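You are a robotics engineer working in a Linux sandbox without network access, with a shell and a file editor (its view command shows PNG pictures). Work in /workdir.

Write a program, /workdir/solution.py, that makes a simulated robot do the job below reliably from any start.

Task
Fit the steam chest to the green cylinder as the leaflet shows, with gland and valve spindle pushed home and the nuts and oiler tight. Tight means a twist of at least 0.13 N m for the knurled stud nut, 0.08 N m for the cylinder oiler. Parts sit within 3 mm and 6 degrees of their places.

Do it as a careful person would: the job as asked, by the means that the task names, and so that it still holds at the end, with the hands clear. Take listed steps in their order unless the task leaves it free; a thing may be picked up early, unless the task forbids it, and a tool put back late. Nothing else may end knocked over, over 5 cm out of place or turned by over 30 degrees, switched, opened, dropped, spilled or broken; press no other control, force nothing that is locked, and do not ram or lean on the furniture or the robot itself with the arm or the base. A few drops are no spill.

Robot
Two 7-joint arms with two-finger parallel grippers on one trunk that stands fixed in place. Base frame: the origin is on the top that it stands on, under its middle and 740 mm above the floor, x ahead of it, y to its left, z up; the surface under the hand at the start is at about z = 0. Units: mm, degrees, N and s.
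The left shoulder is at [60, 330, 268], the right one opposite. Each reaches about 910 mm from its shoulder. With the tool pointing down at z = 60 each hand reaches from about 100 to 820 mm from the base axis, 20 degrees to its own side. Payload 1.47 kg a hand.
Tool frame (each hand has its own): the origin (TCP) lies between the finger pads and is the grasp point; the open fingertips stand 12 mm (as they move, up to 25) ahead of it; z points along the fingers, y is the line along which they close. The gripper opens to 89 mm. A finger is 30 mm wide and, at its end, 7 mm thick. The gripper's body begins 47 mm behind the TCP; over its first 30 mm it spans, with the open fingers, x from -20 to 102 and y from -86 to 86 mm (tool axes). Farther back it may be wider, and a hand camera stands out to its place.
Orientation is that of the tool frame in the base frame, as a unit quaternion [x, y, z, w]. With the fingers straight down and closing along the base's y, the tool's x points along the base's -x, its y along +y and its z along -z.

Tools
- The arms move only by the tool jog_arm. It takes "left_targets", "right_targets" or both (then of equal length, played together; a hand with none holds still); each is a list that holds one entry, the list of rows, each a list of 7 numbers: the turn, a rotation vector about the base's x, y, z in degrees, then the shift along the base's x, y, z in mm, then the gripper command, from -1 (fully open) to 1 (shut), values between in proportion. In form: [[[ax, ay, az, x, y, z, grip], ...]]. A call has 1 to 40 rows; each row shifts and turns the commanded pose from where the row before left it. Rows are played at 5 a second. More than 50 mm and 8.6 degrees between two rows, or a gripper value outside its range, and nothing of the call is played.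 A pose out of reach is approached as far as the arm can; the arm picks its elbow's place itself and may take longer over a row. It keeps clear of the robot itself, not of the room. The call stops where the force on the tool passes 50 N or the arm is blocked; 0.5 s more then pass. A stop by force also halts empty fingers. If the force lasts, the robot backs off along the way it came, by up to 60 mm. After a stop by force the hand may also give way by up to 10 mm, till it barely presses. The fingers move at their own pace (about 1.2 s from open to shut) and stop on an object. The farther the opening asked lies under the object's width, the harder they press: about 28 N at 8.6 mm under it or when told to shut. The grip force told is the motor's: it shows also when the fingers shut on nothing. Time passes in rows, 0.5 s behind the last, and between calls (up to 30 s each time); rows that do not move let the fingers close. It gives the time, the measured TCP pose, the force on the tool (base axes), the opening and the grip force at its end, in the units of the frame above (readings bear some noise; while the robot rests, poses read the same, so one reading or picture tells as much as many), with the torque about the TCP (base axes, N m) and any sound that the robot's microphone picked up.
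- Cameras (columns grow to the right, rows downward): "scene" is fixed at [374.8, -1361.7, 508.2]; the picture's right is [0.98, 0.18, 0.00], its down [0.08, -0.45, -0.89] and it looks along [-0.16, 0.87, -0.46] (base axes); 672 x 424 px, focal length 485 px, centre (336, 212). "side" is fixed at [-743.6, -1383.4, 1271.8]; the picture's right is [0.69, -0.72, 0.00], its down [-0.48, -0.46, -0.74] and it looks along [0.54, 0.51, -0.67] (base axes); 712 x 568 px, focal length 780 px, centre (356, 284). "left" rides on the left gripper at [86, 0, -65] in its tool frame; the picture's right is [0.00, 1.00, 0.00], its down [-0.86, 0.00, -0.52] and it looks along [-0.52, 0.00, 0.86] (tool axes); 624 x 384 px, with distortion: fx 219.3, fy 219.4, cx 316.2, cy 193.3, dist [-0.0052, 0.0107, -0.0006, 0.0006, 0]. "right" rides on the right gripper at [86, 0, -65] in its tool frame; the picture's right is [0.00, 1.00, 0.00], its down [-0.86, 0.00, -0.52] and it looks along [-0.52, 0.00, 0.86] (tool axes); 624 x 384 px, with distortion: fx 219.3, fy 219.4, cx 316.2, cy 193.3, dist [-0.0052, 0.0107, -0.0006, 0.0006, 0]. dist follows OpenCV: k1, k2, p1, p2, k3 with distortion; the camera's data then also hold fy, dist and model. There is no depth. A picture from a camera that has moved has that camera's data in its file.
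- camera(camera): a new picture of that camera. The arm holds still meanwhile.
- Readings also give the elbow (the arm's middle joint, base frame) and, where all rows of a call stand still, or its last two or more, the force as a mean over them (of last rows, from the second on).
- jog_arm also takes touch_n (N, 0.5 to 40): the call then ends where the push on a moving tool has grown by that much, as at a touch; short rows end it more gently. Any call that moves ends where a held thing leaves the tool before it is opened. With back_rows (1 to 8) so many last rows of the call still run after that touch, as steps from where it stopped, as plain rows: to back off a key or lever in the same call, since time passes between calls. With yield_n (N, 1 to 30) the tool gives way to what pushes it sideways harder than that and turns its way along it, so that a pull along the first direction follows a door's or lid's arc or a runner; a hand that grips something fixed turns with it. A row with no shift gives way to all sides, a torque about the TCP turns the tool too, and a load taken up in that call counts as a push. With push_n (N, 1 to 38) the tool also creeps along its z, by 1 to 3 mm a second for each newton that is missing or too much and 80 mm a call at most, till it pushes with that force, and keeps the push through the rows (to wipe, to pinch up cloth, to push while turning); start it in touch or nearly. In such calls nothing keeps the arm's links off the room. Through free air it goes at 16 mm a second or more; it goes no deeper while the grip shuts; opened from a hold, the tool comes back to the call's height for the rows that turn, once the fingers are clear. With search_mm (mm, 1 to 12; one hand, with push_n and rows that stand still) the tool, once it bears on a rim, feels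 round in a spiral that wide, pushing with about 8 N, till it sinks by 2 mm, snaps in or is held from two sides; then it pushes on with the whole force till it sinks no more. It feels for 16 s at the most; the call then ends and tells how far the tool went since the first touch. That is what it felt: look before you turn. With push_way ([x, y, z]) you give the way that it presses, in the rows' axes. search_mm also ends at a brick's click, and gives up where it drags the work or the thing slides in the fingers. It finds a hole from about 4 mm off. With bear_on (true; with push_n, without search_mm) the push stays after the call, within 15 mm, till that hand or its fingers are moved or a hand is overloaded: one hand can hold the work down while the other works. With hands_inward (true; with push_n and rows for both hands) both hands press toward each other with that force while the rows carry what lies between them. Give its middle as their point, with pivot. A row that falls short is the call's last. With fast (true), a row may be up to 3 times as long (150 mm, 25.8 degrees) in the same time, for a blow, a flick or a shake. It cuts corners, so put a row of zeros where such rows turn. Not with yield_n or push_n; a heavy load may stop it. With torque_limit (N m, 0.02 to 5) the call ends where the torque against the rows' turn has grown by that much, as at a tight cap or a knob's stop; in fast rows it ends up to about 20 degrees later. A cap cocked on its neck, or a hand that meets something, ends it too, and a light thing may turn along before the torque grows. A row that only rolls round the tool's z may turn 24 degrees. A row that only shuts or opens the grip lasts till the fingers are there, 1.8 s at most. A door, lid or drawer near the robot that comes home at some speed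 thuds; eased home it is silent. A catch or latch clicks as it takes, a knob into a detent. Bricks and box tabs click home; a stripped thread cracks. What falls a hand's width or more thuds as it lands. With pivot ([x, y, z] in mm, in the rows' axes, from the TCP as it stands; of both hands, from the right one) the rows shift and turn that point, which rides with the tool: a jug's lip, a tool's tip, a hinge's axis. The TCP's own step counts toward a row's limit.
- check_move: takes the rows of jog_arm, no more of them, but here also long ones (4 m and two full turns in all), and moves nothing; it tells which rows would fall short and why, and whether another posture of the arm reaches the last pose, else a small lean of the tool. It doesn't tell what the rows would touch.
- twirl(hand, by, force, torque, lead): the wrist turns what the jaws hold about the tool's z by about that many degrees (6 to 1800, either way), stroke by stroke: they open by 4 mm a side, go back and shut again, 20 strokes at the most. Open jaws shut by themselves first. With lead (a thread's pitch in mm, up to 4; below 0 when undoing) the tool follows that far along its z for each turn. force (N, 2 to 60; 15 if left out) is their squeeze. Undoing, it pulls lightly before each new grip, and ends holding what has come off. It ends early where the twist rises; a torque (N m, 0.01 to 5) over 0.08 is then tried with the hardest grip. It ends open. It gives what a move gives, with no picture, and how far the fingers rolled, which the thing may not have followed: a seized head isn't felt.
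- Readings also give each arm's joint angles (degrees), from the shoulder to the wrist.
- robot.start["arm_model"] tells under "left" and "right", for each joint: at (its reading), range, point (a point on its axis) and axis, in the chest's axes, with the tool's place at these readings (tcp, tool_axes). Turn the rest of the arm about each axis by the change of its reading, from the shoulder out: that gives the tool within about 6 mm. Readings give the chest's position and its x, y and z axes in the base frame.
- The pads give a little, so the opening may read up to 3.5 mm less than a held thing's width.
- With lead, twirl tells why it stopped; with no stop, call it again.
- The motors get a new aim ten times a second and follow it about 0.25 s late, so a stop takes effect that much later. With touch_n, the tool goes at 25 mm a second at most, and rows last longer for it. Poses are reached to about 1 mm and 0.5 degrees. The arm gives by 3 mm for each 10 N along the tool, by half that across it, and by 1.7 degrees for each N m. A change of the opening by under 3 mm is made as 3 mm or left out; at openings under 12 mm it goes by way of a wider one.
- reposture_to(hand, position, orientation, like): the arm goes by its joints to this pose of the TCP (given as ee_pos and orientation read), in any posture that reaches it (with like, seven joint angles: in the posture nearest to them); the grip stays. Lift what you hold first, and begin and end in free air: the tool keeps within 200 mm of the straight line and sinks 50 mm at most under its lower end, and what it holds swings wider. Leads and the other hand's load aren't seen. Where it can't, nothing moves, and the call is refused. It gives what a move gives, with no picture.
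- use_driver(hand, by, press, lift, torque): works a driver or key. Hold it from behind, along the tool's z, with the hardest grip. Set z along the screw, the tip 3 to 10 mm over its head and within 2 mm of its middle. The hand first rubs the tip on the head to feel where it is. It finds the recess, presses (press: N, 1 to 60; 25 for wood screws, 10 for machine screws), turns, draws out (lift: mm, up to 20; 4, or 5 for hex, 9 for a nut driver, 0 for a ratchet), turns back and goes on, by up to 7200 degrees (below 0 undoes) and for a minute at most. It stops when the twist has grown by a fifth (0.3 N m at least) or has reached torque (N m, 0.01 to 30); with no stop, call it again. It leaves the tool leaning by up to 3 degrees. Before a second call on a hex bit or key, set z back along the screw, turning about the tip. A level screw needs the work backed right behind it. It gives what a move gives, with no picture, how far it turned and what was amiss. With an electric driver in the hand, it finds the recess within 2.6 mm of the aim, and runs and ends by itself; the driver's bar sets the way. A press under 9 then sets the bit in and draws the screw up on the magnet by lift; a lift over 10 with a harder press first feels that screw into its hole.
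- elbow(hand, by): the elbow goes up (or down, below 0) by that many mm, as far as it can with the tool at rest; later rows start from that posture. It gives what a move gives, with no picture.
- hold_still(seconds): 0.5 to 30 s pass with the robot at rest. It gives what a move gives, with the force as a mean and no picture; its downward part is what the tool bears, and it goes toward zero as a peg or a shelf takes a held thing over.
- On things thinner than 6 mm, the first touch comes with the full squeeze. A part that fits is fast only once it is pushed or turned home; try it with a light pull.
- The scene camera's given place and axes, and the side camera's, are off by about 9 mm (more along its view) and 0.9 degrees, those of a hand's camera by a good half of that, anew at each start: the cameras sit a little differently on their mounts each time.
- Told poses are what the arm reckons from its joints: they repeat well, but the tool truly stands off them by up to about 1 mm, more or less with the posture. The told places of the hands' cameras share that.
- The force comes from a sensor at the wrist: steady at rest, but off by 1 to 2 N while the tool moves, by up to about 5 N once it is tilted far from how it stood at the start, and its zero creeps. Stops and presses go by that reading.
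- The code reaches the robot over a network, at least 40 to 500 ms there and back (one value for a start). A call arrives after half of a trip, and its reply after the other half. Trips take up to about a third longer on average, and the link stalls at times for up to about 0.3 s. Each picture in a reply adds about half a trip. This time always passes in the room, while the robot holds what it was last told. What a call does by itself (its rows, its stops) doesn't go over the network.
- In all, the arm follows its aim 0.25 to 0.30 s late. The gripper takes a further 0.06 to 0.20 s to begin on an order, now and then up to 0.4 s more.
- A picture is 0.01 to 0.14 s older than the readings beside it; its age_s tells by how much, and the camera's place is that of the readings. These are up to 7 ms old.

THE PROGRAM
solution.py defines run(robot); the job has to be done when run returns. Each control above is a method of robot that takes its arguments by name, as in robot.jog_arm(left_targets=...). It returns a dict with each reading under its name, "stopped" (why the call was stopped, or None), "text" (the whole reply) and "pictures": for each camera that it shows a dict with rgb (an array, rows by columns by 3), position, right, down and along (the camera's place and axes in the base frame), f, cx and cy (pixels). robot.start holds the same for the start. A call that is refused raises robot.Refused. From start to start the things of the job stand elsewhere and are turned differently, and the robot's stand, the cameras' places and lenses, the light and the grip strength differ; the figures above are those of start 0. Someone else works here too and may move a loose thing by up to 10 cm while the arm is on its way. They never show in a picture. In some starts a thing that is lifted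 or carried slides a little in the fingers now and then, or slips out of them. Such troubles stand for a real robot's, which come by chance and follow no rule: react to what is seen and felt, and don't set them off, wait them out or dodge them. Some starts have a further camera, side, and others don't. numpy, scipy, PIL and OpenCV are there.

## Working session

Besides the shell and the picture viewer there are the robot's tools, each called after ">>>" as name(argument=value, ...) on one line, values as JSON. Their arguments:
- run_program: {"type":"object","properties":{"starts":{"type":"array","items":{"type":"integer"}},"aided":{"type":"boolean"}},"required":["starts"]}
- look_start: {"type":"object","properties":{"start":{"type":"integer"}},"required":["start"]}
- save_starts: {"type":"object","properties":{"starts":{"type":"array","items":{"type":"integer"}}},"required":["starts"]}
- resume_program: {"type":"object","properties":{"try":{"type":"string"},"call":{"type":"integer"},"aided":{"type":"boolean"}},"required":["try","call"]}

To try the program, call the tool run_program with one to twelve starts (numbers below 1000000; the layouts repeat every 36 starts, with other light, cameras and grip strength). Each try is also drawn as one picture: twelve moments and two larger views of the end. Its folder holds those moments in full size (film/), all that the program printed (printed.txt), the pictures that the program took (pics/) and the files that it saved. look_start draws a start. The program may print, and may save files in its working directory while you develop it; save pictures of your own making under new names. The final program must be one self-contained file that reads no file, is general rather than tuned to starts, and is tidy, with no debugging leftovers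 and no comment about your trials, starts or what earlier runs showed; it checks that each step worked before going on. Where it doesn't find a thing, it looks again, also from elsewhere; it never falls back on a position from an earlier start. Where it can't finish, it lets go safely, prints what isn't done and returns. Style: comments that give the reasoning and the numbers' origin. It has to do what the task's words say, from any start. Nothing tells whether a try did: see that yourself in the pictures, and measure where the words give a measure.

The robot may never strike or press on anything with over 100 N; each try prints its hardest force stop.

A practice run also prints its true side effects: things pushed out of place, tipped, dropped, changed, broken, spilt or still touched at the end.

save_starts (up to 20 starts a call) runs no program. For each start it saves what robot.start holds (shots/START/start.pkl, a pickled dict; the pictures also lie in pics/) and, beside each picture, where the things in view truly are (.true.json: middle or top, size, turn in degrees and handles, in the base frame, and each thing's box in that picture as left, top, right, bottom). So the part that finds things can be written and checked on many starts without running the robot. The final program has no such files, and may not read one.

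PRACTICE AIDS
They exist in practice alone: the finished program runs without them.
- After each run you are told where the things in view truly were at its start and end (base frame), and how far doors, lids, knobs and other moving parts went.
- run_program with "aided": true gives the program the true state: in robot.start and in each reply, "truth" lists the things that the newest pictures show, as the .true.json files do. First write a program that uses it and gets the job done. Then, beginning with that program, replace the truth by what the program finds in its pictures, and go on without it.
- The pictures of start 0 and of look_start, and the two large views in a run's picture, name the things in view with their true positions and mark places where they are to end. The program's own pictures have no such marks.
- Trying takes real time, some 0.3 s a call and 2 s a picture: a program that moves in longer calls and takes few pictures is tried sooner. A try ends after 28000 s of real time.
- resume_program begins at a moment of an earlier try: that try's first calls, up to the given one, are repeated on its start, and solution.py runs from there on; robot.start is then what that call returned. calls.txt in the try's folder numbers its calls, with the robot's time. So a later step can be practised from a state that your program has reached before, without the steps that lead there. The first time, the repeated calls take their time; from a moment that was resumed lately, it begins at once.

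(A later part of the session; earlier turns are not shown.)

```bash
cd /workdir; cat src/f_job.py
```

```text
# ------------------------------------------------------------------------------------------
# Knowing where things are, and moving them about
# ------------------------------------------------------------------------------------------
class Bench:
    """The two arms, and what is known of the things before them."""

    def __init__(self, robot):
        self.left, self.right = self.arms = [Arm(robot, "left"), Arm(robot, "right")]
        self.cylinder = None
        self.fitted = []        # the parts on it, in the leaflet's order
        self.parts = []         # all others
        self.stands = []        # the gaskets' rack and the spindle's rest
        self.heights = None     # of the leaflet and the other kits
        self.ready = self.bore_known = False
        self.searches = 0

    def assembly(self):
        return [self.cylinder] * bool(self.cylinder) + self.fitted

    def loose(self, kind=None):
        """The parts that are known to lie somewhere."""
        return [part for part in self.parts if kind in (None, part.kind) and not part.lost
                and not any(part is arm.holding for arm in self.arms)]

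    def things(self, without=None):
        return [thing for thing in self.assembly() + self.loose() + self.stands
                if thing is not without]

    def ground(self, without=None):
        return Ground(self.things(without), self.heights, [arm.shoulder[:2] for arm in self.arms])

    def park(self, arm):
        """Out to the arm's own side, clear of the other arm wherever that may work."""
        side = np.sign(arm.shoulder[1])
        if not arm.parked:
            arm.opening = FULL_OPENING
            self.go(arm, tool_pose((160, 690 * side, 300), 180 + 60 * side))
            arm.parked = True

    def use(self, arm):
        self.park(self.left if arm is self.right else self.right)

    def go(self, arm, goal, then=()):
        if not arm.travel(goal, self.ground(), then):
            raise Setback(f"the {arm.side} arm finds no way")

    def clear_of_ground(self, arm, tool, room=10):
        """A tool pose, raised if need be until the hand and its load have that much room."""
        sink = self.ground().room(apply(tool, arm.body()), room)
        return moved(tool, max(0, room - sink) * Z)

    # ---- taking stock --------------------------------------------------------------------
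    def survey(self, x=330, z=250):
        """Pictures of the whole mat from above, every 230 mm. The kit lies within about half
        a metre of the cylinder, which stands before the robot."""
        views, middle = [], self.cylinder and self.cylinder.pose[1, 3]
        for arm, side in ((self.left, 1), (self.right, -1)):
            for y in side * np.array([115, 345, 575, 805]):
                far = abs(y) > 400 and side > 0 if middle is None else abs(y - middle) > 600
                self.use(arm)
                arm.opening = FULL_OPENING
                if not far and arm.travel(tool_pose((x, y, z), 180 + 90 * side, -20), self.ground()):
                    views.append(arm.look())
                    for cylinder in find(views[-1], ["cylinder"]) if middle is None else ():
                        middle = cylinder.pose[1, 3] if cylinder.score > 1.3 else None
        return views

    def take_stock(self, views, as_laid_out):
        """The loose parts are those that the views show best, as many as the kit has left.
        Earlier ones that they don't show make up the number."""
        found, assembly = [], self.assembly()
        for view in views:
            for part in find(view, list(HOLDS), assembly, as_laid_out):
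                part.score += 0.4 * share_in_sight(view, part, assembly) \
                    - norm(part.centre - view.camera[:3, 3]) / 1500
                if abs(part.centre[1] - self.cylinder.pose[1, 3]) < 620:
                    found.append(part)
        found, earlier = best_apart(found), [] if as_laid_out else self.parts
        earlier = [part for part in earlier if not any(
            other.kind == part.kind and overlap(part, other) for other in found)]
        self.parts, self.bore_known = [], False
        for part in found + sorted(earlier, key=lambda p: not (p.lost or perched(p))):
            if sum(other.kind == part.kind for other in self.fitted + self.parts) < COUNTS[part.kind]:
                self.parts.append(part)
        self.stands = [] if as_laid_out else self.stands
        for part in self.parts:
            if on_stand(part) and (as_laid_out or not any(overlap(s, part) for s in self.stands)):
                part.stand = Thing(STANDS[part.kind], part.pose)
                self.stands.append(part.stand)
        heights = map_the_rest(views, self.things())
        self.heights = heights if as_laid_out else np.minimum(self.heights, heights)

    def set_up(self):
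        """Find the cylinder and the parts, and calibrate both cameras on them."""
        views = []
        for x in (330, 220, 420):
            views += self.survey(x)
            if self.cylinder is None:
                found = best_apart([thing for view in views for thing in find(view, ["cylinder"])])
                if not found:
                    continue
                self.cylinder = found[0]
                self.cylinder.pose = found[0].pose @ pose(yaw=90 - 90 * rod_end(views, found[0]))
                self.take_stock(views, True)
            for arm in (self.right, self.left):
                views += [] if arm.calibrated else self.calibrate(arm)
            self.take_stock(views, True)
            if len(self.parts) == sum(COUNTS.values()) - 1:
                break
        if self.cylinder is None:
            raise Setback("the cylinder is nowhere to be seen")
        self.ready = True

    def calibrate(self, arm):
        """Calibrate on the cylinder or, if that is far from this arm, on one of the plates.
        Returns the views taken."""
        def awkwardness(thing):
            return abs(norm((thing.pose[:3, 3] - arm.shoulder)[:2]) - 400) \
                - 150 * (thing is self.cylinder)

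        self.use(arm)
        plates = [part for part in self.loose() if part.kind in ("gasket", "chest", "cover")]
        for anchor in sorted([self.cylinder] + plates, key=awkwardness):
            views, away = [], heading(anchor.pose[:3, 3] - arm.shoulder)
            for yaw, aside in ((90, -40), (90, 40), (180, 0), (270, 0)):
                z = 160 if anchor is self.cylinder else anchor.centre[2] + 100
                tool = tool_pose((*anchor.pose[:2, 3], z), away + yaw) @ pose((-10, aside, 0))
                if arm.travel(self.clear_of_ground(arm, tool), self.ground()):
                    views.append(arm.look())
            before, copy = arm.mount_error, anchor.at(anchor.pose)
            if len(views) >= 3 and calibrate(views, copy) > 0.55:
                anchor.pose, arm.calibrated = copy.pose, True
                return views
            arm.mount_error = before
        raise Setback(f"the {arm.side} camera could not be calibrated")

    # ---- looking closely -----------------------------------------------------------------
    def measure_assembly(self, view, search=True):
        """Fit the cylinder, and the parts on it within their play. It stands loose, so it is
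        searched for farther off if it is not where it was. Without a search it is only adjusted
        by as much as the arm's errors change over a short way."""
        cylinder, riders, held = self.cylinder, self.fitted, view.arm.holding
        others, before = self.things() + [held] * bool(held), [t.pose for t in self.assembly()]
        if len(view.visible_edges(cylinder, others, riders)[0]) < 50:
            return
        spreads = {cylinder: np.array([1.5, 1.5, 0.7, 0.1, 0.1, 0.7]) * (1 if search else 0.4),
                   **{part: [0.3, 0.3, 0.1, 0.1, 0.1, 0.3] for part in riders}}
        near, far, enough = (4, 0.5, 1.5, 0.75), (110, 2, 21, 3), 0.4
        for scans in ([near], [far, near]) if search else [[]]:
            for reach, spacing, *turns in scans:
                level = pose((*cylinder.pose[:2, 3], 0), heading(cylinder.pose[:, 0]))
                carry(cylinder, riders, level)
                view.scan(cylinder, lattice((X, reach, spacing), (Y, reach, spacing)),
                          lattice((Z, *turns)), others, riders)
            fit_edges([view], spreads, others)
            support = view.support(cylinder, others, riders)
            note("assembly", ps(cylinder.pose), round(support, 2), len(view.visible_edges(cylinder, others, riders)[0]))
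            if support > enough:
                return
            enough = max(0.45, support + 0.2)
            for thing, at in zip(self.assembly(), before):
                thing.pose = at

    def now_lies(self, part, at):
        """Note a part's pose. As long as it lies as it was laid out, that shows its stand's."""
        if norm(np.r_[difference(part.pose, at)]) > 15:
            part.stand, part.failed_grips = None, []
        part.pose, part.lost = at, False
        if part.stand:
            part.stand.pose = at

    def notice(self, view, wanted):
        """Follow up the loose parts around the wanted one: they may have been moved. Returns
        whether the view shows the wanted one."""
        if perched(wanted):
            self.measure_assembly(view)
        known, seen, doubtful = self.assembly(), [], []
        unhidden = view.unhidden(known)
        for part in self.loose():
            if norm(part.centre - wanted.centre) < 150 and share_in_sight(view, part, known) > 0.5:
                copy = part.at(part.pose)
                sharpen(view, copy, known)
                edges = view.support(copy, known)
                copy.score = edges + likeness(view, copy, unhidden)
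                if copy.score > 1.45 or edges > (0.5 if perched(part) else 0.85):
                    self.now_lies(part, copy.pose)
                    seen.append(part)
                elif copy.score > 1.05 and edges > 0.5:
                    doubtful.append(copy)
        missed = [part for part in self.loose() if part not in seen and not perched(part)
                  and norm(part.centre - wanted.centre) < 260]
        kinds = sorted({part.kind for part in missed})
        for found in best_apart(doubtful + find(view, kinds, known + seen)):
            same = [part for part in self.parts if part.kind == found.kind and part not in seen]
            part = min(same, key=lambda p: norm(p.centre - found.centre), default=None)
            if part in missed and norm(part.centre - found.centre) < 150 and (
                    found.score > 1.3 or part is wanted and overlap(part, found)):
                self.now_lies(part, found.pose)
                self.bore_known &= part.kind != "chest"
                seen.append(part)
        for chest in seen:
            end = bore_end(view, chest, known + self.loose()) if chest.kind == "chest" else 0
            if end:
                chest.pose, self.bore_known = chest.pose @ pose(yaw=90 - 90 * end), True
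        return wanted in seen

    def views_of(self, point, sides):
        """Pictures of a point, each from one of the sides (headings from it to the camera),
        taken by whichever arm gets there more easily."""
        options = []
        for arm, side, lean in itertools.product(self.arms, sides, (0, -20, 20)):
            # The camera is then 200 mm away, and looks down at 50 degrees.
            tool = tool_pose(point, side + 180, lean) @ pose((40, 0, -90))
            options.append((arm.strain(tool) + 0.5 * abs(lean) + 40 * arm.parked, len(options),
                            arm, side, tool))
        done = []
        for strain, _, arm, side, tool in sorted(options):
            if strain < np.inf and side not in done:
                self.use(arm)
                arm.opening = FULL_OPENING
                if arm.travel(self.clear_of_ground(arm, tool), self.ground()):
                    done.append(side)
                    yield arm.look()

    def look_for(self, part):
        """Look from three sides at where a part was last known to be, and failing that over
        the whole mat. Each search takes other sides than the one before."""
        self.searches += 1
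        sides, place = 35 * self.searches + np.array([0, 90, 180, 270]), part.centre
        if part.lost:
            # It may have come to lie on top of anything near, so the hand stays above that.
            place[2] = self.ground().height(place, 35) + 15
        for second_look in (False, True):
            views = []
            for view in itertools.islice(self.views_of(place, sides), 3):
                if not part.lost and self.notice(view, part):
                    return
                if not views and norm((place - self.cylinder.centre)[:2]) < 120:
                    self.measure_assembly(view)
                views.append(view)
            part.lost, self.bore_known = True, self.bore_known and part.kind != "chest"
            found = make_out(views, part.kind, place, self.things()) if len(views) > 1 else None
            note("make_out", part.kind, found and (ps(found.pose), np.round(found.detail, 2), perched(found)))
            if found:
                self.now_lies(part, found.pose)
                if second_look or norm(found.centre - place) < 70:
                    return
            place, sides = found.centre if found else place * (1, 1, 0), sides + 45
            part.lost = True
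        self.take_stock(self.survey((330, 220, 420)[self.searches % 3], 210), False)
        raise Setback(f"the {part.kind} is not where it was")

    def find_bore(self, chest):
        ends = heading(chest.pose[:, 0]) + np.array([0, 180, 35, 215, -35, 145])
        for view in self.views_of(chest.centre, ends):
            if not self.notice(view, chest):
                self.look_for(chest)
            if self.bore_known:
                return
        raise Setback("neither end of the chest could be seen")

    # ---- handling ------------------------------------------------------------------------
    def pick_up(self, part, goals, screwed=False):
        """Close the fingers on a part so that it can be brought to one of the goals. Returns
        the plan, or None if no arm has such a grip."""
        out_of_reach, seen_by, seen_from = [], None, None
        for _ in range(6):
            if part.kind == "chest" and not self.bore_known:
                self.find_bore(part)
            for plan in plans(self.arms, part, goals, self.ground(part), screwed):
                arm, tool = plan.arm, part.pose @ plan.grip
                if not any(other is arm and norm(difference(at, tool)[1]) < 8
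                           for other, at in out_of_reach):
                    self.use(arm)
                    arm.opening = plan.opening
                    if arm.travel(above(tool), self.ground(), [tool]):
                        break
                    out_of_reach.append((arm, tool))
            else:
                return None
            # The arm's errors change with its posture, so the last look is from about here.
            if arm is seen_by and norm(np.r_[difference(seen_from, arm.aim)]) < 35:
                self.grasp(plan, part)
                return plan
            seen_from = arm.aim
            seen_by = arm if self.notice(arm.look(), part) else self.look_for(part)
        raise Setback(f"the {part.kind} could not be made out from close by")

    def grasp(self, plan, part):
        """Come down on a part, and close the fingers."""
        arm, tool, width = plan.arm, part.pose @ plan.grip, plan.hold.width
        note("grasp", part.kind, plan.hold[:2], "pinch" * (plan.hold is PINCH), tp(tool), plan.lift)
        part.failed_grips.append((arm, tool))       # until it has worked
        if plan.hold is PINCH:
            # The fingertips advance by 2 mm as they close, which presses them to the ground.
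            arm.move(above(tool, 4), step=4, touch_n=6)
            arm.move(above(tool, -5), step=1, touch_n=2, touching=True)
            there = arm.tool[2, 3] < tool[2, 3] + 1
        else:
            arm.move(tool, step=4, touch_n=6)
            there = norm(difference(arm.tool, tool)[0]) < 2.5
        if there:
            # The fingers press hardest from 8.6 mm under the width on.
            arm.grip(width - 10 if width > 24 else 0)
        if not there or not -4.5 < arm.width - width < 2:
            part.lost = True
            raise Setback(f"the fingers did not get hold of the {part.kind}")
        arm.holding, arm.in_hand, arm.held_width = part, inv(plan.grip), arm.width
        arm.taken_from, part.stand = None if perched(part) else part.pose, None
        part.failed_grips.pop()

    @staticmethod
    def lift(arm):
        arm.shift(8 * Z, step=3)
        arm.move(above(arm.aim, 24), step=8)

    def measure_load(self, view):
        """Where the held part really is. It can slide between the pads and swing about the
        closing direction, but little else. Returns whether it could be made out."""
        arm, part = view.arm, view.arm.holding
        part.pose, others = view.tool @ arm.in_hand, self.assembly()
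        x, y, z = view.tool[:3, :3].T
        back, pads = arm.in_hand[:3, :3].T, apply(inv(arm.in_hand), tip_reach(arm.width) * Z)
        motions = np.array([np.r_[size * back @ way, ORIGIN] for size, way in
                            ((1.5, X), (0.4, Y), (0.8, Z))]
                           + [np.r_[np.radians(size) * np.cross(pads, back @ way), size * back @ way]
                              for size, way in ((0.3, X), (0.8, Y), (0.4, Z))]).T
        view.scan(part, lattice((x, 3, 0.3), (y, 1.2, 0.3)), [ORIGIN], others)
        fit_edges([view], {part: motions}, others)
        if view.support(part, others) < 0.5:
            part.pose = view.tool @ arm.in_hand
            view.scan(part, lattice((x, 12, 0.7), (z, 10, 1)), lattice((y, 24, 3)), others)
            fit_edges([view], {part: 2 * motions}, others)
            if view.support(part, others) < 0.4:
                return False
        arm.in_hand = inv(view.tool) @ part.pose
        return True

    @staticmethod
    def let_go(arm):
        """Open by 5 mm a side, and lift the hand off."""
        arm.holding = arm.way_out = None
        arm.grip(arm.width + 12)
        arm.move(above(arm.aim, 10), step=4, touching=True)
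        arm.move(above(arm.aim, 35), step=15, touching=True)

    def put_down(self, arm, goal):
        """Set the held part down at a pose on the bench; False if the arm can't get there."""
        part, tool = arm.holding, goal @ inv(arm.in_hand)
        if not arm.travel(moved(tool, 30 * Z), self.ground(), [moved(tool, 10 * Z)]):
            return False
        seen = self.measure_load(arm.look())
        tool = goal @ inv(arm.in_hand)
        if not arm.move(moved(tool, 5 * Z), step=5, touch_n=6):
            arm.move(moved(tool, -2 * Z), step=1, touch_n=2, touching=True)
        self.now_lies(part, goal)
        part.lost = not seen or arm.tool[2, 3] > tool[2, 3] + 3
        self.let_go(arm)
        return True

    def clear_hands(self):
        """After a setback, bring both hands out into free air. What one of them still holds is
        put back, or else on a free spot, or at worst on whatever is under it."""
        for arm in self.arms:
            part, arm.aim = arm.holding, arm.tool
            if not part and not arm.parked and self.ground().room(apply(arm.aim, arm.body()), 10) < 30:
                self.let_go(arm)
            if part and arm.way_out is not None:
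                self.withdraw(arm)
            if part:
                as_held = moved(part.pose, -part.centre * (1, 1, 0)
                                - apply(part.pose, part.shape.corners)[:, 2].min() * Z)
                goals = [pose(spot, yaw) @ as_held for yaw in (0, 90, -90, 180)
                         for spot in self.free_spots(part)]
                if not any(goal is not None and self.put_down(arm, goal)
                           for goal in [arm.taken_from] + goals):
                    arm.shift((20 - arm.aim[2, 3]) * Z, step=4, touch_n=4, touching=True)
                    self.let_go(arm)
                    part.lost = True
                part.lost |= perched(part)

    @staticmethod
    def withdraw(arm):
        """Take a part back along the way to its seat."""
        arm.move(arm.way_out, step=3, touch_n=10, touching=True)
        arm.way_out = None

    def crowding(self, part, spots):
        """For each spot, a cost for what would be in the hand's way if the part lay there."""
        ground, ways = self.ground(part), Shape.spokes(Z, 16)
        taken = np.max([ground.height(spots + r * way, 12)
                        for r in np.arange(0, part.shape.radius + 45, 12) for way in ways], 0)
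        tall = np.max([ground.height(spots + r * way, 20) for r in (60, 100, 140) for way in ways], 0)
        robot = np.minimum(ground.column_gap(spots), norm(spots, axis=1) + 60)
        return 20 * taken + 2 * tall + 3 * np.maximum(0, 290 - robot)

    def free_spots(self, part):
        """Three places with room for a part, near it and in easy reach of the arm that works
        at the cylinder."""
        spots = patch(range(200, 441, 20), self.cylinder.pose[1, 3] + np.arange(-300, 301, 20))
        cost, chosen = self.crowding(part, spots) + 0.5 * norm(spots - part.centre, axis=1), []
        for spot in spots[np.argsort(cost)]:
            if len(chosen) < 3 and all(norm(spot - other) > 90 for other in chosen):
                chosen.append(spot)
        return chosen

    def rearrange(self, part):
        """Set a part down in the open, the right way up. If one move can't do that, tip it part
        of the way, or turn it so that the hand can come at it from the side of its top."""
        places = []
        for (number, spot), (resting, _), yaw in itertools.product(
                enumerate(self.free_spots(part)), RESTING[part.kind], range(0, 360, 45)):
            at = pose(spot, yaw) @ resting
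            shift, degrees = difference(part.pose, at)
            if not on_stand(part.at(at)) and (norm(shift) > 60 or norm(degrees) > 40):
                wrist = spot + WRIST * unit(at[:3, 2] + 1.1 * Z)
                cost = 10 * number + min(100, *(arm.strain_at(wrist) for arm in self.arms))
                if at[2, 2] < 0.9:
                    cost += 150 + 50 * (angle_between(at[2, :3], part.pose[2, :3]) < 20)
                places.append((at, cost))
        plan = self.pick_up(part, places)
        if plan is None:
            return self.shove(part)
        self.lift(plan.arm)
        if not self.put_down(plan.arm, plan.goal):
            raise Setback(f"the {plan.arm.side} arm finds no way")

    def shove(self, part):
        """Slide a part that the fingers can't get round some 60 mm into the open, with their
        shut tips."""
        ground, corners = self.ground(part), apply(part.pose, part.shape.corners)
        ways, options = Shape.spokes(Z, 12), []
        foot = np.r_[part.centre[:2], max(corners[:, 2].min(), 0)]
        for way, crowding in zip(ways, self.crowding(part, foot * (1, 1, 0) + 60 * ways)):
            behind = foot + (((corners - foot) @ way).min() - 22) * way
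            path = np.vstack([corners + d * way for d in (20, 35, 50, 65)])
            if part.stand or ground.height(path).max() > foot[2] + 1 or ground.nearness(path) > 80:
                continue
            for arm, yaw, lean in itertools.product(self.arms, range(0, 360, 30), (0, 20, -20)):
                tool = tool_pose(behind + (3 + 0.26 * abs(lean)) * Z, yaw, lean) @ pose(-tip_reach(0) * Z)
                options.append((0.2 * crowding + arm.strain(tool) + 0.3 * abs(lean) + 12 * arm.parked,
                                len(options), arm, tool, way))
        for cost, _, arm, tool, way in sorted(options):
            if cost < np.inf and all(
                    ground.room(apply(at, finger_points(0)), 3) > 1 and body_cost(at, 0, ground) < np.inf
                    for at in (moved(tool, d * way) for d in (0, 25, 50, 75))):
                self.use(arm)
                arm.opening = 0
                if arm.travel(above(tool), self.ground(), [tool, moved(tool, 75 * way)]):
                    note("shove", part.kind, tp(tool), way)
                    if not arm.move(tool, step=4, touch_n=5):
                        arm.shift(75 * way, step=4, touch_n=7)
                    pushed = max((arm.tool - tool)[:3, 3] @ way - 12, 0)
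                    part.pose = moved(part.pose, pushed * way)
                    arm.move(above(moved(arm.aim, -5 * way)), step=10, touching=True)
                    return
        raise Setback(f"neither arm can get at the {part.kind}")

    def choose(self, kind):
        """The part of this kind to take next. One that has fallen may lie in the way, so it
        goes first."""
        for x in (330, 220, 420):
            if not any(part.kind == kind for part in self.parts):
                self.take_stock(self.survey(x, 210), False)
        part = min((part for part in self.parts if part.kind == kind), default=None,
                   key=lambda p: (not p.lost, not perched(p), norm(p.centre - self.cylinder.centre)))
        if part is None:
            raise Setback(f"no {kind} is to be seen")
        if part.lost:
            self.look_for(part)
        return part

    def fetch(self, part, seats, screwed):
        """Close the fingers on a part, ready for one of the seats. Returns the plan and that seat."""
        goals = [(self.cylinder.pose @ seat, 0) for seat in seats]
        for _ in range(6):
            if part.lost:
                self.look_for(part)
            plan = self.pick_up(part, goals, screwed)
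            if plan:
                return plan, inv(self.cylinder.pose) @ plan.goal
            self.rearrange(part)
        raise Setback(f"there is no grip from which the {part.kind} can be fitted")
```

```bash
cd /workdir; cat src/g_steps.py; cat dev/shim.py dev/run.py; cat dev/ed.py
```

```text
# ------------------------------------------------------------------------------------------
# The assembly
# ------------------------------------------------------------------------------------------
def any_yaw(place, step):
    return [pose(place, yaw) for yaw in range(0, 360, step)]


def any_roll(place, step):
    return [pose(place, roll=roll) for roll in range(0, 360, step)]


# A step of the leaflet, in the cylinder's frame. The part goes to one of its seats along way,
# from lead mm before it, where it is still 4 to 6 mm clear. It counts as fitted within slack of
# its seat. One that is screwed on goes the last mm on a thread, until it takes the twist.
Step = collections.namedtuple("Step", "name kind seats way lead slack thread pitch twist",
                              defaults=(0, 0, 0))
STEPS = [
    Step("the first gasket", "gasket", any_yaw(78 * Z, 180), -Z, 56, (2, 2, 1.5)),
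    # The chest's window leaves the valve 1 mm on either side.
    Step("the slide valve", "valve", any_yaw(78 * Z, 180), -Z, 8, (1.8, 1.2, 1.5)),
    Step("the chest", "chest", [pose(80 * Z)], -Z, 54, (2, 2, 1.5)),
    Step("the gland", "gland", any_roll((48, 0, 93), 60), -X, 18, (2.5, 2.5, 2.5)),
    Step("the valve spindle", "spindle", any_roll((62, 0, 93), 20), -X, 110, (3, 2.5, 2.5)),
    Step("the second gasket", "gasket", any_yaw(106 * Z, 180), -Z, 28, (2, 2, 2)),
    Step("the cover", "cover", any_yaw(108 * Z, 180), -Z, 26, (2, 2, 2)),
    *(Step(f"nut {number}", "nut", any_yaw(stud + 116 * Z, 30), -Z, 18, (2.5, 2.5, 2), 5, 0.8, 0.13)
      for number, stud in enumerate(STUDS, 1)),
    Step("the oiler", "oiler", any_yaw(126 * Z, 30), -Z, 12, (2.5, 2.5, 2), 3.5, 1.0, 0.08),
]


class Job(Bench):
    # ---- where a part stands, compared with its seat -------------------------------------
    def offset(self, part, step):
        """The seat nearest to a part, and the part's shift and angle from it. A part with many
        seats is round, and may stand turned any way about its axis."""
        at = inv(self.cylinder.pose) @ part.pose
        seat = min(step.seats, key=lambda seat: norm(difference(seat, at)[1]))
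        shift, degrees = difference(seat, at)
        return seat, shift, norm(np.cross(degrees, step.way) if len(step.seats) > 2 else degrees)

    def seated(self, part, step, more_slack=0):
        _, shift, angle = self.offset(part, step)
        beyond = np.clip(shift @ step.way, 0, 2)        # it can't be: that is the camera's error
        return (np.abs(shift - beyond * step.way) - more_slack < step.slack).all() and angle < 4

    def on_its_way(self, part, step):
        """Whether a part is on its studs or in its bore, so that it can't be lifted away."""
        _, shift, angle = self.offset(part, step)
        return step.kind != "valve" and angle < 10 and norm(np.cross(shift, step.way)) < 4 \
            and -4 < -shift @ step.way < step.lead - 5

    def look_at_seat(self, arm, seat, grip, then=()):
        """A picture with the seat under the camera and any load out of the line of sight. The
        hand is turned as it is for fitting, so that the arm's errors are much the same."""
        at = self.cylinder.pose @ seat
        tool = rigid((at @ grip)[:3, :3], at[:3, 3]) @ pose((-45, 0, -80))
        self.go(arm, self.clear_of_ground(arm, tool), then)
        return arm.look()

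    def measure_at_seat(self, view, part, step):
        """Find a part at its seat or on the way there; returns whether it shows. Only the valve
        has no guide, and can be far off sideways."""
        seat, others = self.offset(part, step)[0], self.things()
        x, y, z = self.cylinder.pose[:3, :3].T
        way, reach = self.cylinder.pose[:3, :3] @ step.way, min(step.lead - 5, 30) / 2
        part.pose = self.cylinder.pose @ seat
        if step.kind == "valve":
            view.scan(part, lattice((x, 18, 0.5), (y, 5, 0.5)), lattice((z, 6, 2)), others)
            spread = [1, 1, 0.3, 0.3, 0.3, 1.5]
        else:
            view.scan(part, lattice((way, reach, 0.5), (y, 0.5, 0.5)) - reach * way, [ORIGIN], others)
            spread = [0.7, 0.7, 0.7, 1, 1, 1]
        fit_edges([view], {part: spread}, others, reaches=(2, 1.5))
        edges = view.support(part, others)
        colours = likeness(view, part, view.unhidden([view.arm.holding] * bool(view.arm.holding)))
        note("seated", part.kind, *self.offset(part, step)[1:], round(edges, 2), round(colours, 2))
        return edges > 0.45 and edges + colours > 0.9

    def views_of_assembly(self, point):
        return self.views_of(point, heading(self.cylinder.pose[:, 0]) + np.array([0, 45, -45, 90, -90]))

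    def in_place(self, part, step, first_views=(), more_slack=0):
        """Whether one of two looks shows a part in its place."""
        views = itertools.chain(first_views, self.views_of_assembly(part.centre))
        for view in itertools.islice(views, 2):
            self.measure_assembly(view)
            part.lost = not self.measure_at_seat(view, part, step)
            if not part.lost and self.seated(part, step, more_slack):
                return True
        return False

    # ---- bringing a part to its seat -----------------------------------------------------
    def tool_before(self, arm, step, seat, distance):
        """Where the tool is when its load is that far from its seat."""
        return self.cylinder.pose @ pose(-distance * step.way) @ seat @ inv(arm.in_hand)

    def distance_left(self, arm, step, seat):
        return float((seat - inv(self.cylinder.pose) @ arm.tool @ arm.in_hand)[:3, 3] @ step.way)

    def go_to_start(self, arm, step, seat):
        start = self.tool_before(arm, step, seat, step.lead)
        arm.move(moved(start, max(arm.aim[2, 3] - start[2, 3], 0) * Z), step=20)
        arm.way_out = start
        if not arm.move(start, step=5, touch_n=5):
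            arm.true_up(start)

    def take_aim(self, arm, step, seat):
        """Carry the load to the start of its way, measuring it and the assembly as it nears."""
        for _ in range(2):      # once more if the cylinder proves to have been moved
            before = self.cylinder.centre
            view = self.look_at_seat(arm, seat, inv(arm.in_hand), [
                self.tool_before(arm, step, seat, distance) for distance in (step.lead, 0)])
            self.measure_load(view)
            self.measure_assembly(view)
            if norm(self.cylinder.centre - before) < 8:
                break
        self.go_to_start(arm, step, seat)
        # A level way starts far from that view, and nothing guides the valve.
        if step.way[2] == 0 or step.kind == "valve":
            view = arm.look()
            self.measure_load(view)
            self.measure_assembly(view, search=False)
            self.go_to_start(arm, step, seat)

    def slide_in(self, arm, step, seat, stop):
        """Advance the load at 6 mm a second until it bears, or is stop mm from its seat. The
        play on the studs is 0.7 mm and the arm is no truer than that, so a part often catches;
        from there on it is steered by feel alone. Returns whether it got there."""
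        way, zero = self.cylinder.pose[:3, :3] @ step.way, arm.wrench
        left, catches = self.distance_left(arm, step, seat), 0
        for _ in range(12):
            before = left
            arm.shift((left - (stop or -2)) * way, step=1.2, touch_n=3, touching=True)
            arm.relax(zero, way)
            left = self.distance_left(arm, step, seat)
            note("slide", step.kind, round(left, 1), (arm.wrench - zero).ravel())
            catches = catches + 1 if left > before - 1 else 1
            # The distance is good to 2 mm or so; in doubt, a part is there if it goes no farther.
            # The spindle may also have slid along the pads, which the camera can hardly tell.
            arrived = left < stop + (1.8 if catches == 1 else 8 if step.kind == "spindle" else 3.5)
            if arrived or catches > 4:
                break
            # Before it has entered, a part may be farther off than its play.
            arm.wiggle(way, 1.4 + 0.4 * (catches - 1) * (left > step.lead - 8))
            arm.relax(zero, way)
        if arrived and step.kind == "valve":
            arm.true_up(self.tool_before(arm, step, seat, 0))
        if arrived and step.way[2] == 0:
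            # Push it home, with half of the force that would shift the cylinder. Then ease
            # off, or it would spring back when let go.
            arm.press([arm.aim] * 6, 6, way)
            arm.shift(0.3 * min((arm.force - zero[0]) @ way, 0) * way, touching=True)
            note("eased", round(self.distance_left(arm, step, seat), 1), (arm.wrench - zero).ravel())
        return arrived

    def insert(self, plan, step, seat):
        """Bring the held part to its seat, or to the start of its thread."""
        arm = plan.arm
        for _ in range(3):
            if arm.way_out is None:
                self.take_aim(arm, step, seat)
            if self.slide_in(arm, step, seat, step.thread or plan.lift):
                return
            if step.kind == "spindle" and self.distance_left(arm, step, seat) < 28:
                return          # it would drag the gland out with it; push_home does the rest
            self.withdraw(arm)
        raise Setback(f"the {step.kind} catches on its way in")

    def screw_down(self, plan, step, seat):
        """Turn the part between the fingers until it is tight."""
        arm, planned = plan.arm, inv(plan.grip)
        shift, degrees = difference(arm.in_hand, planned)
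        arm.holding = arm.way_out = None
        if norm(shift) > 2 or norm(degrees[:2]) > 2:
            # It has slid in the fingers, which have to turn about its axis.
            part_at, arm.in_hand = arm.tool @ arm.in_hand, planned
            arm.grip(plan.opening)
            arm.move(part_at @ plan.grip, step=2, angle=2, touch_n=6, touching=True)
        axis, took_twist = arm.tool[:3, 3], 0

        def twirl(degrees, over):
            # The strokes drift off the axis, and follow the pitch even if the part does not. The
            # fingers must not come to rub on the cover, which would pass for the twist.
            z = arm.tool[2, 3] + max(0, 0.5 - self.distance_left(arm, step, seat))
            upright = tool_pose((*axis[:2], z), attitude(arm.tool)[0])
            if norm(np.r_[difference(arm.tool, upright)]) > 1.2:
                arm.move(upright, touching=True)
            return arm.twirl(degrees, step.twist + over, step.pitch)

        for _ in range(9):
            if twirl(1200, 0.005) < np.inf:
                # The wrist's reading scatters by 0.02 N m, so one stroke goes well over the
                # twist, or as far as the pads grip. After that the part has to stand fast.
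                twirl(45, 0.06)
                took_twist += 1
                if twirl(45, 0.015) < 8 or took_twist == 4:
                    return
        raise Setback(f"the {step.kind} does not get tight")

    def bring(self, part, step):
        """Take a part, fit it and let go. Returns a view of it."""
        seats = [self.offset(part, step)[0]] if self.on_its_way(part, step) else step.seats
        plan, seat = self.fetch(part, seats, step.twist > 0)
        arm = plan.arm
        if not self.on_its_way(part, step):
            self.lift(arm)
            self.insert(plan, step, seat)
        elif self.distance_left(arm, step, seat) > (step.thread or plan.lift) + 1:
            arm.way_out = self.tool_before(arm, step, seat, step.lead)
            self.insert(plan, step, seat)
        if step.twist:
            self.screw_down(plan, step, seat)
        self.let_go(arm)
        part.pose, arm.opening = self.cylinder.pose @ seat, FULL_OPENING
        return self.look_at_seat(arm, seat, plan.grip)

    def push_home(self, part, step):
        """Push the gland or the spindle in with the edge of the shut fingers, whose tips reach
        5 mm below its axis. Returns a view of it."""
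        seat, out = step.seats[0], max(self.offset(part, step)[1][0], 0)
        end = part.shape.corners[:, 0].max()
        grips = [tool_pose((end + 15, 0, tip_reach(0) - 5), yaw) for yaw in (180, 0)]
        for arm, grip in sorted(itertools.product(self.arms, grips), key=lambda option: (
                option[0].strain(self.cylinder.pose @ seat @ option[1]) + 40 * option[0].parked)):
            self.use(arm)
            arm.opening, arm.in_hand = 0, inv(grip)
            start, home = (self.tool_before(arm, step, seat, d) for d in (out + 8, 0))
            if arm.travel(moved(start, 30 * Z), self.ground(), [start, home]):
                if not arm.move(start, step=4, touch_n=5):
                    self.slide_in(arm, step, seat, 0)
                arm.shift(4 * self.cylinder.pose[:3, 0], step=2, touching=True)
                arm.shift(30 * Z, step=10, touching=True)
                arm.opening = FULL_OPENING
                return self.look_at_seat(arm, seat, grip)
        raise Setback(f"neither arm can get at the {step.kind}")

    # ---- the job as a whole --------------------------------------------------------------
    def unfit(self, part):
        self.fitted.remove(part)
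        self.parts.append(part)
        part.step = None

    def review(self):
        """Nothing holds the valve, or the gland without the spindle, so they may be knocked out
        of place. Then what has been fitted since is taken off again."""
        for part in self.fitted:
            last = part is self.fitted[-1]
            if (part.kind == "valve" or part.kind == "gland" and last) \
                    and not self.in_place(part, part.step, more_slack=0 if last else 1):
                while self.fitted[-1] is not part:
                    top, step = self.fitted[-1], self.fitted[-1].step
                    self.unfit(top)
                    arm = self.fetch(top, [self.offset(top, step)[0]], False)[0].arm
                    arm.way_out = moved(arm.aim, -step.lead * self.cylinder.pose[:3, :3] @ step.way)
                    self.clear_hands()
                self.unfit(part)
                raise Setback(f"the {part.kind} has been knocked out of place")

    def fit(self, step, again):
        part, views = self.choose(step.kind), []
        # The chest may push the valve as it comes down, and later on the spindle holds it.
        if not perched(part) and (len(self.fitted) == 3 or again and 2 <= len(self.fitted) <= 4):
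            self.review()
        elif again:
            for view in itertools.islice(self.views_of_assembly(self.cylinder.centre + 30 * Z), 1):
                self.measure_assembly(view)
        if step.way[2] == 0 and self.on_its_way(part, step):
            views = [self.push_home(part, step)]
        elif step.twist or not self.seated(part, step):
            views = [self.bring(part, step)]
        if not self.in_place(part, step, views):
            raise Setback(f"the {step.kind} is not in its place")
        self.parts.remove(part)
        self.fitted.append(part)
        part.step = step
        if step is STEPS[-1]:
            # The gland and the spindle are only pushed in, and can work out while the nuts are
            # tightened. So the spindle, whose head bears on the gland, is pushed home once more.
            spindle = self.fitted[4]
            self.unfit(spindle)
            self.in_place(spindle, STEPS[4])

    def undone(self):
        return [step for step in STEPS if not any(part.step is step for part in self.fitted)]

    def work(self, errors):
        """Go through the steps. After a setback the hands are cleared, and the step is taken up
        again from what is seen then, ten times at the most."""
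        setbacks, trouble = collections.Counter(), False
        while self.undone() and max(setbacks.values(), default=0) < 10:
            step = self.undone()[0]
            note("=====", len(self.fitted) + 1, step.name)
            try:
                if trouble:
                    self.clear_hands()
                if not self.ready:
                    self.set_up()
                self.fit(step, setbacks[step.name] > 0)
                trouble = False
            except errors as error:
                print(f"Setback with {step.name}: {error}.")
                note("SETBACK", error)
                setbacks[step.name] += 1
                trouble = True


def run(robot):
    job, errors = Job(robot), (Setback, robot.Refused)
    job.work(errors)
    for tidy_up in (job.clear_hands, *(functools.partial(job.park, arm) for arm in job.arms)):
        try:
            tidy_up()
        except errors as error:
            print(f"While clearing the hands: {error}.")
    undone = ", ".join(step.name for step in job.undone())
    print(f"Not fitted: {undone}." if undone else "The steam chest is fitted.")


# ---- dev shim ----
import pickle, time as _time, os as _os
np.set_printoptions(precision=2, suppress=True, linewidth=170)
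def ps(m): return np.r_[m[:3,3],Rotation.from_matrix(m[:3,:3]).as_euler('ZYX',degrees=True)]
def tp(m): return np.r_[m[:3,3],attitude(m)]
KIND={'green cylinder':'cylinder','copper gasket':'gasket','slide valve':'valve','steam chest':'chest','brass gland':'gland','valve spindle':'spindle','chest cover':'cover','knurled stud nut':'nut','cylinder oiler':'oiler'}
def from_truth(t):
    k=KIND.get(t['name'])
    if not k: return None
    R=pose(yaw=t['yaw'])
    if k=='oiler' and t['tilt']>45: R=pose(yaw=t['yaw']+180,pitch=86)
    mid=SHAPES[k].middle if k!='cylinder' else np.array([19,0,65])
    R[:3,3]=np.array(t['centre'])-R[:3,:3]@mid
    return Thing(k,R)
class Spy:
    def __init__(s,r):
        s.r=r; s.start=r.start; s.Refused=r.Refused; s.n=0; s.log=open('log.txt','w'); s.truth=r.start.get('truth',[]); s.clock=0; s.t0=_time.time(); s.arms={}; s.npic=0; s.job=None
    def note(s,*a): print(*a,file=s.log,flush=True)
    def __getattr__(s,name):
        f=getattr(s.r,name)
        def call(**k):
            s.n+=1
            try: r=f(**k)
            except s.Refused as e:
                s.note(s.n,name,'REFUSED',e); raise
            s.clock=r.get('clock',s.clock)
            if r.get('truth'): s.truth=r['truth']
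            h=k.get('hand') or k.get('camera') or ('left' if 'left_targets' in k else 'right')
            o={a:(np.round(b,2).tolist() if not isinstance(b,(str,bool)) else b) for a,b in k.items() if 'targets' not in a and a not in('hand','camera')}
            if name=='camera':
                a=s.arms.get(h); s.npic+=1
                d={'picture':r['pictures'][h],'truth':r.get('truth'),'side':h}
                if a: d.update(width=a.width,told_mount=a.told_mount,mount_error=a.mount_error,holding=a.holding and a.holding.kind,in_hand=a.in_hand)
                j=getattr(s,'job',None)
                if j and j.cylinder: d['things']=[(t.kind,t.pose,[x.name for x in STEPS].index(t.step.name) if t.step else 'lost' if t.lost else None) for t in [j.cylinder]+j.fitted+j.parts+j.stands]
                ok,png=cv2.imencode('.png',d['picture']['rgb']); d['picture']=dict(d['picture'],rgb=png)
                pickle.dump(d,open('v%04d.pkl'%s.n,'wb')); s.note(s.n,'camera',h)
            elif name=='check_move': s.note(s.n,'check',h,len(k[h+'_targets'][0]),r['text'][:170].replace('\n',' '))
            elif h+'_ee_pos' in r:
                m=rigid(Rotation.from_quat(r[h+'_orientation']).as_matrix(),r[h+'_ee_pos']); a=s.arms.get(h)
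                ex=[l for l in r['text'].split('\n') if not l.startswith(('left','right','chest','clock','stopped','stops so','joints allow'))]
                s.note(s.n,'%.0fs'%s.clock,name[:5],h[0],len(k[h+'_targets'][0]) if h+'_targets' in k else '',o or '',tp(m).round(1),'e',(m[:3,3]-a.aim[:3,3]).round(1) if a else '','F',r[h+'_force'],'T',r[h+'_wrist_torque'],'w',r[h+'_width'],'J7',r[h+'_joint angles'][6],'el',round(r[h+'_elbow'][2]),(r['stopped'] or '')[:100],ex or '')
            return r
        return call
import traceback, base64
SPY=None
def note(*a):
    if a[0]=='=====':
        SPY.note(*a,'cpu %.0f real %.0f'%(_time.process_time(),_time.time()-SPY.t0))
        if a[1]>=LAST: raise Enough()
        if SPY.job.ready and not any(x.holding for x in SPY.job.arms): dump(SPY.job,a[1],SPY)
    else: SPY.note('   #',*a)
    if a[0]=='SETBACK' and not isinstance(a[1],Setback): SPY.note(traceback.format_exc())
class Enough(BaseException): pass
def dump(job,k,spy):
    def th(t): return (t.kind,t.pose,t.lost,t.step and [s.name for s in STEPS].index(t.step.name),t.stand and job.stands.index(t.stand))
    st=dict(cyl=job.cylinder.pose,parts=[th(t) for t in job.fitted+job.parts],stands=[(s.kind,s.pose) for s in job.stands],heights=job.heights[::5,::5].astype(np.uint8),bore=job.bore_known,
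      arms=[{n:getattr(a,n) for n in ('mount_error','mat_colour','aim','landings','opening','parked','told_mount','shoulder','roll_sign')} for a in job.arms])
    pickle.dump(st,open('s%02d_%d.pkl'%(k,spy.n),'wb'))
def restore(job,robot,st):
    job.arms=[]
    for side,d in zip(('left','right'),st['arms']):
        a=Arm.__new__(Arm); a.__dict__.update(d); a.robot=robot; a.side=side; a.holding=a.in_hand=a.way_out=a.taken_from=None; a.calibrated=True; job.arms.append(a)
    r=robot.hold_still(seconds=.5)
    for a in job.arms: a.reply=r
    job.left,job.right=job.arms
    job.cylinder=Thing('cylinder',st['cyl']); job.parts=[]; job.fitted=[]; job.stands=[Thing(k,p) for k,p in st['stands']]; job.searches=0; job.ready=True
    for k,p,lost,s,sd in st['parts']:
        t=Thing(k,p); t.lost=lost; t.step=None if s is None else STEPS[s]; t.stand=None if sd is None else job.stands[sd]; (job.parts if s is None else job.fitted).append(t)
    job.heights=np.kron(st['heights'],np.ones((5,5))).astype(np.float32); job.bore_known=st['bore']
_init=Job.__init__
def __init(job,robot):
    if STATE:
        import zlib; restore(job,robot,pickle.loads(zlib.decompress(base64.b64decode(STATE))))
    else: _init(job,robot)
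    SPY.arms={a.side:a for a in job.arms}; SPY.job=job
Job.__init__=__init
_run=run
def run(robot):
    global SPY
    SPY=spy=Spy(robot)
    try: _run(spy)
    except Enough: pass
    except Exception as e:
        spy.note(traceback.format_exc()); print('CRASH',repr(e))
    print(round(spy.clock),'s; real',round(_time.time()-spy.t0),'cpu',round(_time.process_time()))
def sub(f,a,b,n=1):
    f='/workdir/src/'+f; s=open(f).read(); assert a in s,(f,a); open(f,'w').write(s.replace(a,b,n))
def between(f,a,b,new):
    f='/workdir/src/'+f; s=open(f).read(); i=s.index(a); j=s.index(b,i) if b else len(s); open(f,'w').write(s[:i]+new+s[j:])
A,B,C,D,E,F,G='a_shapes.py b_edges.py c_find.py d_motion.py e_plan.py f_job.py g_steps.py'.split()
```

```bash
cd /workdir; cat dev/L; grep -n "grasp\|SETBACK\|body\|=====" runs/048_start23/log.txt | cut -c1-330 | head -40; cat dev/x7.py
```

```text
#!/bin/bash
# L run from-pattern [width] : log from a step on, without checks
awk -v p="===== $2 " 'index($0,p)==1{f=1} f' /workdir/runs/$1/log.txt | grep -v "every row is in reach" | sed 's/the force on the tool changed by as much as was asked.*/TOUCH/; s/ (\(left\|right\) hand)//; s/jog_a //; s/, /,/g; s/  */ /g' | cut -c1-${3:-200}
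49:===== 1 found [('cover', array([360., 143.,  12.])), ('gasket', array([306., 271.,  21.])), ('gasket', array([402., 264.,  21.])), ('chest', array([195., 149.,  13.])), ('nut', array([ 101., -106.,    6.])), ('nut', array([ 299., -275.,    6.])), ('nut', array([ 108., -253.,    6.])), ('oiler', array([385.,  17.,  12.])), ('g
58:   # grasp nut (array([-0.87,  0.5 ,  0.  ]), 17.6)  [ 109.53 -246.33   30.78 -114.     30.      0.  ] 0.0
63:   # SETBACK the arm fell short of its aim
64:60 check right 2 right hand would fall short: row 1 (row 1: the arm would meet the robot's body; short by 19.0 mm and 0.0 degrees; another posture of the arm reaches the last pose)
65:61 check right 6 right hand would fall short: row 1 (row 1: the arm would meet the robot's body; short by 4.0 mm and 0.0 degrees; another posture of the arm reaches the last pose)
66:62 check right 8 right hand would fall short: row 1 (row 1: the arm would meet the robot's body; short by 4.0 mm and 0.0 degrees; another posture of the arm reaches the last pose)
67:63 check right 9 right hand would fall short: row 1 (row 1: the arm would meet the robot's body; short by 4.0 mm and 0.0 degrees; another posture of the arm reaches the last pose)
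68:64 check right 10 right hand would fall short: row 1 (row 1: the arm would meet the robot's body; short by 4.0 mm and 0.0 degrees; another posture of the arm reaches the last pose)
69:65 check right 15 right hand would fall short: row 1, 14, 15 (row 1: the arm would meet the robot's body; short by 4.0 mm and 0.0 degrees; another posture of the arm reaches the last pose)
70:66 check right 10 right hand would fall short: row 1 (row 1: the arm would meet the robot's body; short by 4.0 mm and 0.0 degrees; another posture of the arm reaches the last pose)
71:67 check right 12 right hand would fall short: row 1 (row 1: the arm would meet the robot's body; short by 4.0 mm and 0.0 degrees; another posture of the arm reaches the last pose)
72:68 check right 10 right hand would fall short: row 1 (row 1: the arm would meet the robot's body; short by 4.0 mm and 0.0 degrees; another posture of the arm reaches the last pose)
73:69 check right 10 right hand would fall short: row 1 (row 1: the arm would meet the robot's body; short by 4.0 mm and 0.0 degrees; another posture of the arm reaches the last pose)
74:70 check right 12 right hand would fall short: row 1 (row 1: the arm would meet the robot's body; short by 4.0 mm and 0.0 degrees; another posture of the arm reaches the last pose)
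75:71 check right 12 right hand would fall short: row 1 (row 1: the arm would meet the robot's body; short by 4.0 mm and 0.0 degrees; another posture of the arm reaches the last pose)
76:72 check right 12 right hand would fall short: row 1 (row 1: the arm would meet the robot's body; short by 4.0 mm and 0.0 degrees; another posture of the arm reaches the last pose)
77:73 check right 12 right hand would fall short: row 1 (row 1: the arm would meet the robot's body; short by 4.0 mm and 0.0 degrees; another posture of the arm reaches the last pose)
78:74 check right 14 right hand would fall short: row 1, 13, 14 (row 1: the arm would meet the robot's body; short by 4.0 mm and 0.0 degrees; another posture of the arm reaches the last pose)
79:75 check right 14 right hand would fall short: row 1 (row 1: the arm would meet the robot's body; short by 4.0 mm and 0.0 degrees; another posture of the arm reaches the last pose)
101:96 check right 2 right hand would fall short: row 1, 2 (row 1: the arm would meet the robot's body; short by 3.0 mm and 21.0 degrees; another posture of the arm reaches the last pose)
102:97 check right 1 right hand would fall short: row 1 (row 1: the arm would meet the robot's body; short by 38.0 mm and 2.0 degrees; another posture of the arm reaches the last pose)
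116:   # grasp nut (array([-0.87,  0.5 ,  0.  ]), 17.6)  [ 110.03 -245.82   31.12 -111.54   36.      0.  ] 0.0
121:   # SETBACK the arm fell short of its aim
122:115 check right 2 right hand would fall short: row 1 (row 1: the arm would meet the robot's body; short by 21.0 mm and 0.0 degrees; no clear posture reaches the last pose from here; it doe
123:116 check right 6 right hand would fall short: row 1 (row 1: the arm would meet the robot's body; short by 5.0 mm and 0.0 degrees; another posture of the arm reaches the last pose)
124:117 check right 8 right hand would fall short: row 1 (row 1: the arm would meet the robot's body; short by 5.0 mm and 0.0 degrees; another posture of the arm reaches the last pose)
125:118 check right 9 right hand would fall short: row 1 (row 1: the arm would meet the robot's body; short by 5.0 mm and 0.0 degrees; another posture of the arm reaches the last pose)
126:119 check right 11 right hand would fall short: row 1 (row 1: the arm would meet the robot's body; short by 5.0 mm and 0.0 degrees; another posture of the arm reaches the last pose)
127:120 check right 16 right hand would fall short: row 1, 15, 16 (row 1: the arm would meet the robot's body; short by 5.0 mm and 0.0 degrees; another posture of the arm reaches the last pose)
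128:121 check right 11 right hand would fall short: row 1 (row 1: the arm would meet the robot's body; short by 5.0 mm and 0.0 degrees; another posture of the arm reaches the last pose)
129:122 check right 12 right hand would fall short: row 1 (row 1: the arm would meet the robot's body; short by 5.0 mm and 0.0 degrees; another posture of the arm reaches the last pose)
130:123 check right 11 right hand would fall short: row 1 (row 1: the arm would meet the robot's body; short by 5.0 mm and 0.0 degrees; another posture of the arm reaches the last pose)
131:124 check right 11 right hand would fall short: row 1 (row 1: the arm would meet the robot's body; short by 5.0 mm and 0.0 degrees; another posture of the arm reaches the last pose)
132:125 check right 12 right hand would fall short: row 1 (row 1: the arm would meet the robot's body; short by 5.0 mm and 0.0 degrees; another posture of the arm reaches the last pose)
133:126 check right 13 right hand would fall short: row 1 (row 1: the arm would meet the robot's body; short by 5.0 mm and 0.0 degrees; another posture of the arm reaches the last pose)
134:127 check right 13 right hand would fall short: row 1 (row 1: the arm would meet the robot's body; short by 5.0 mm and 0.0 degrees; another posture of the arm reaches the last pose)
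135:128 check right 13 right hand would fall short: row 1 (row 1: the arm would meet the robot's body; short by 5.0 mm and 0.0 degrees; another posture of the arm reaches the last pose)
136:129 check right 15 right hand would fall short: row 1, 14, 15 (row 1: the arm would meet the robot's body; short by 5.0 mm and 0.0 degrees; another posture of the arm reaches the last pose)
137:130 check right 15 right hand would fall short: row 1 (row 1: the arm would meet the robot's body; short by 5.0 mm and 0.0 degrees; another posture of the arm reaches the last pose)
146:   # SETBACK the right arm finds no way
def _work(job,errors):
    job.set_up(); g=job.ground()
    note('=====',1,'found',[(p.kind,p.centre.round()) for p in job.parts])
    def gap(p):
        c=apply(p.pose,p.shape.corners); return min(g.column_gap(c).min(),norm(c[:,:2],axis=1).min()+20)
    hard=sorted([p for p in job.parts if gap(p)<146 and p.kind!='gasket'],key=gap)[:2]
    for p in hard:
        step=[s for s in STEPS if s.kind==p.kind][0]; note('HARD',p.kind,ps(p.pose),gap(p))
        for k in range(2):
            try:
                plan,seat=job.fetch(p,step.seats,step.twist>0); job.lift(plan.arm); plan.arm.taken_from=None
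                job.clear_hands(); print('ok',p.kind); break
            except errors as e:
                print('setback',p.kind,e); note('SETBACK',e); job.clear_hands()
Job.work=_work
```

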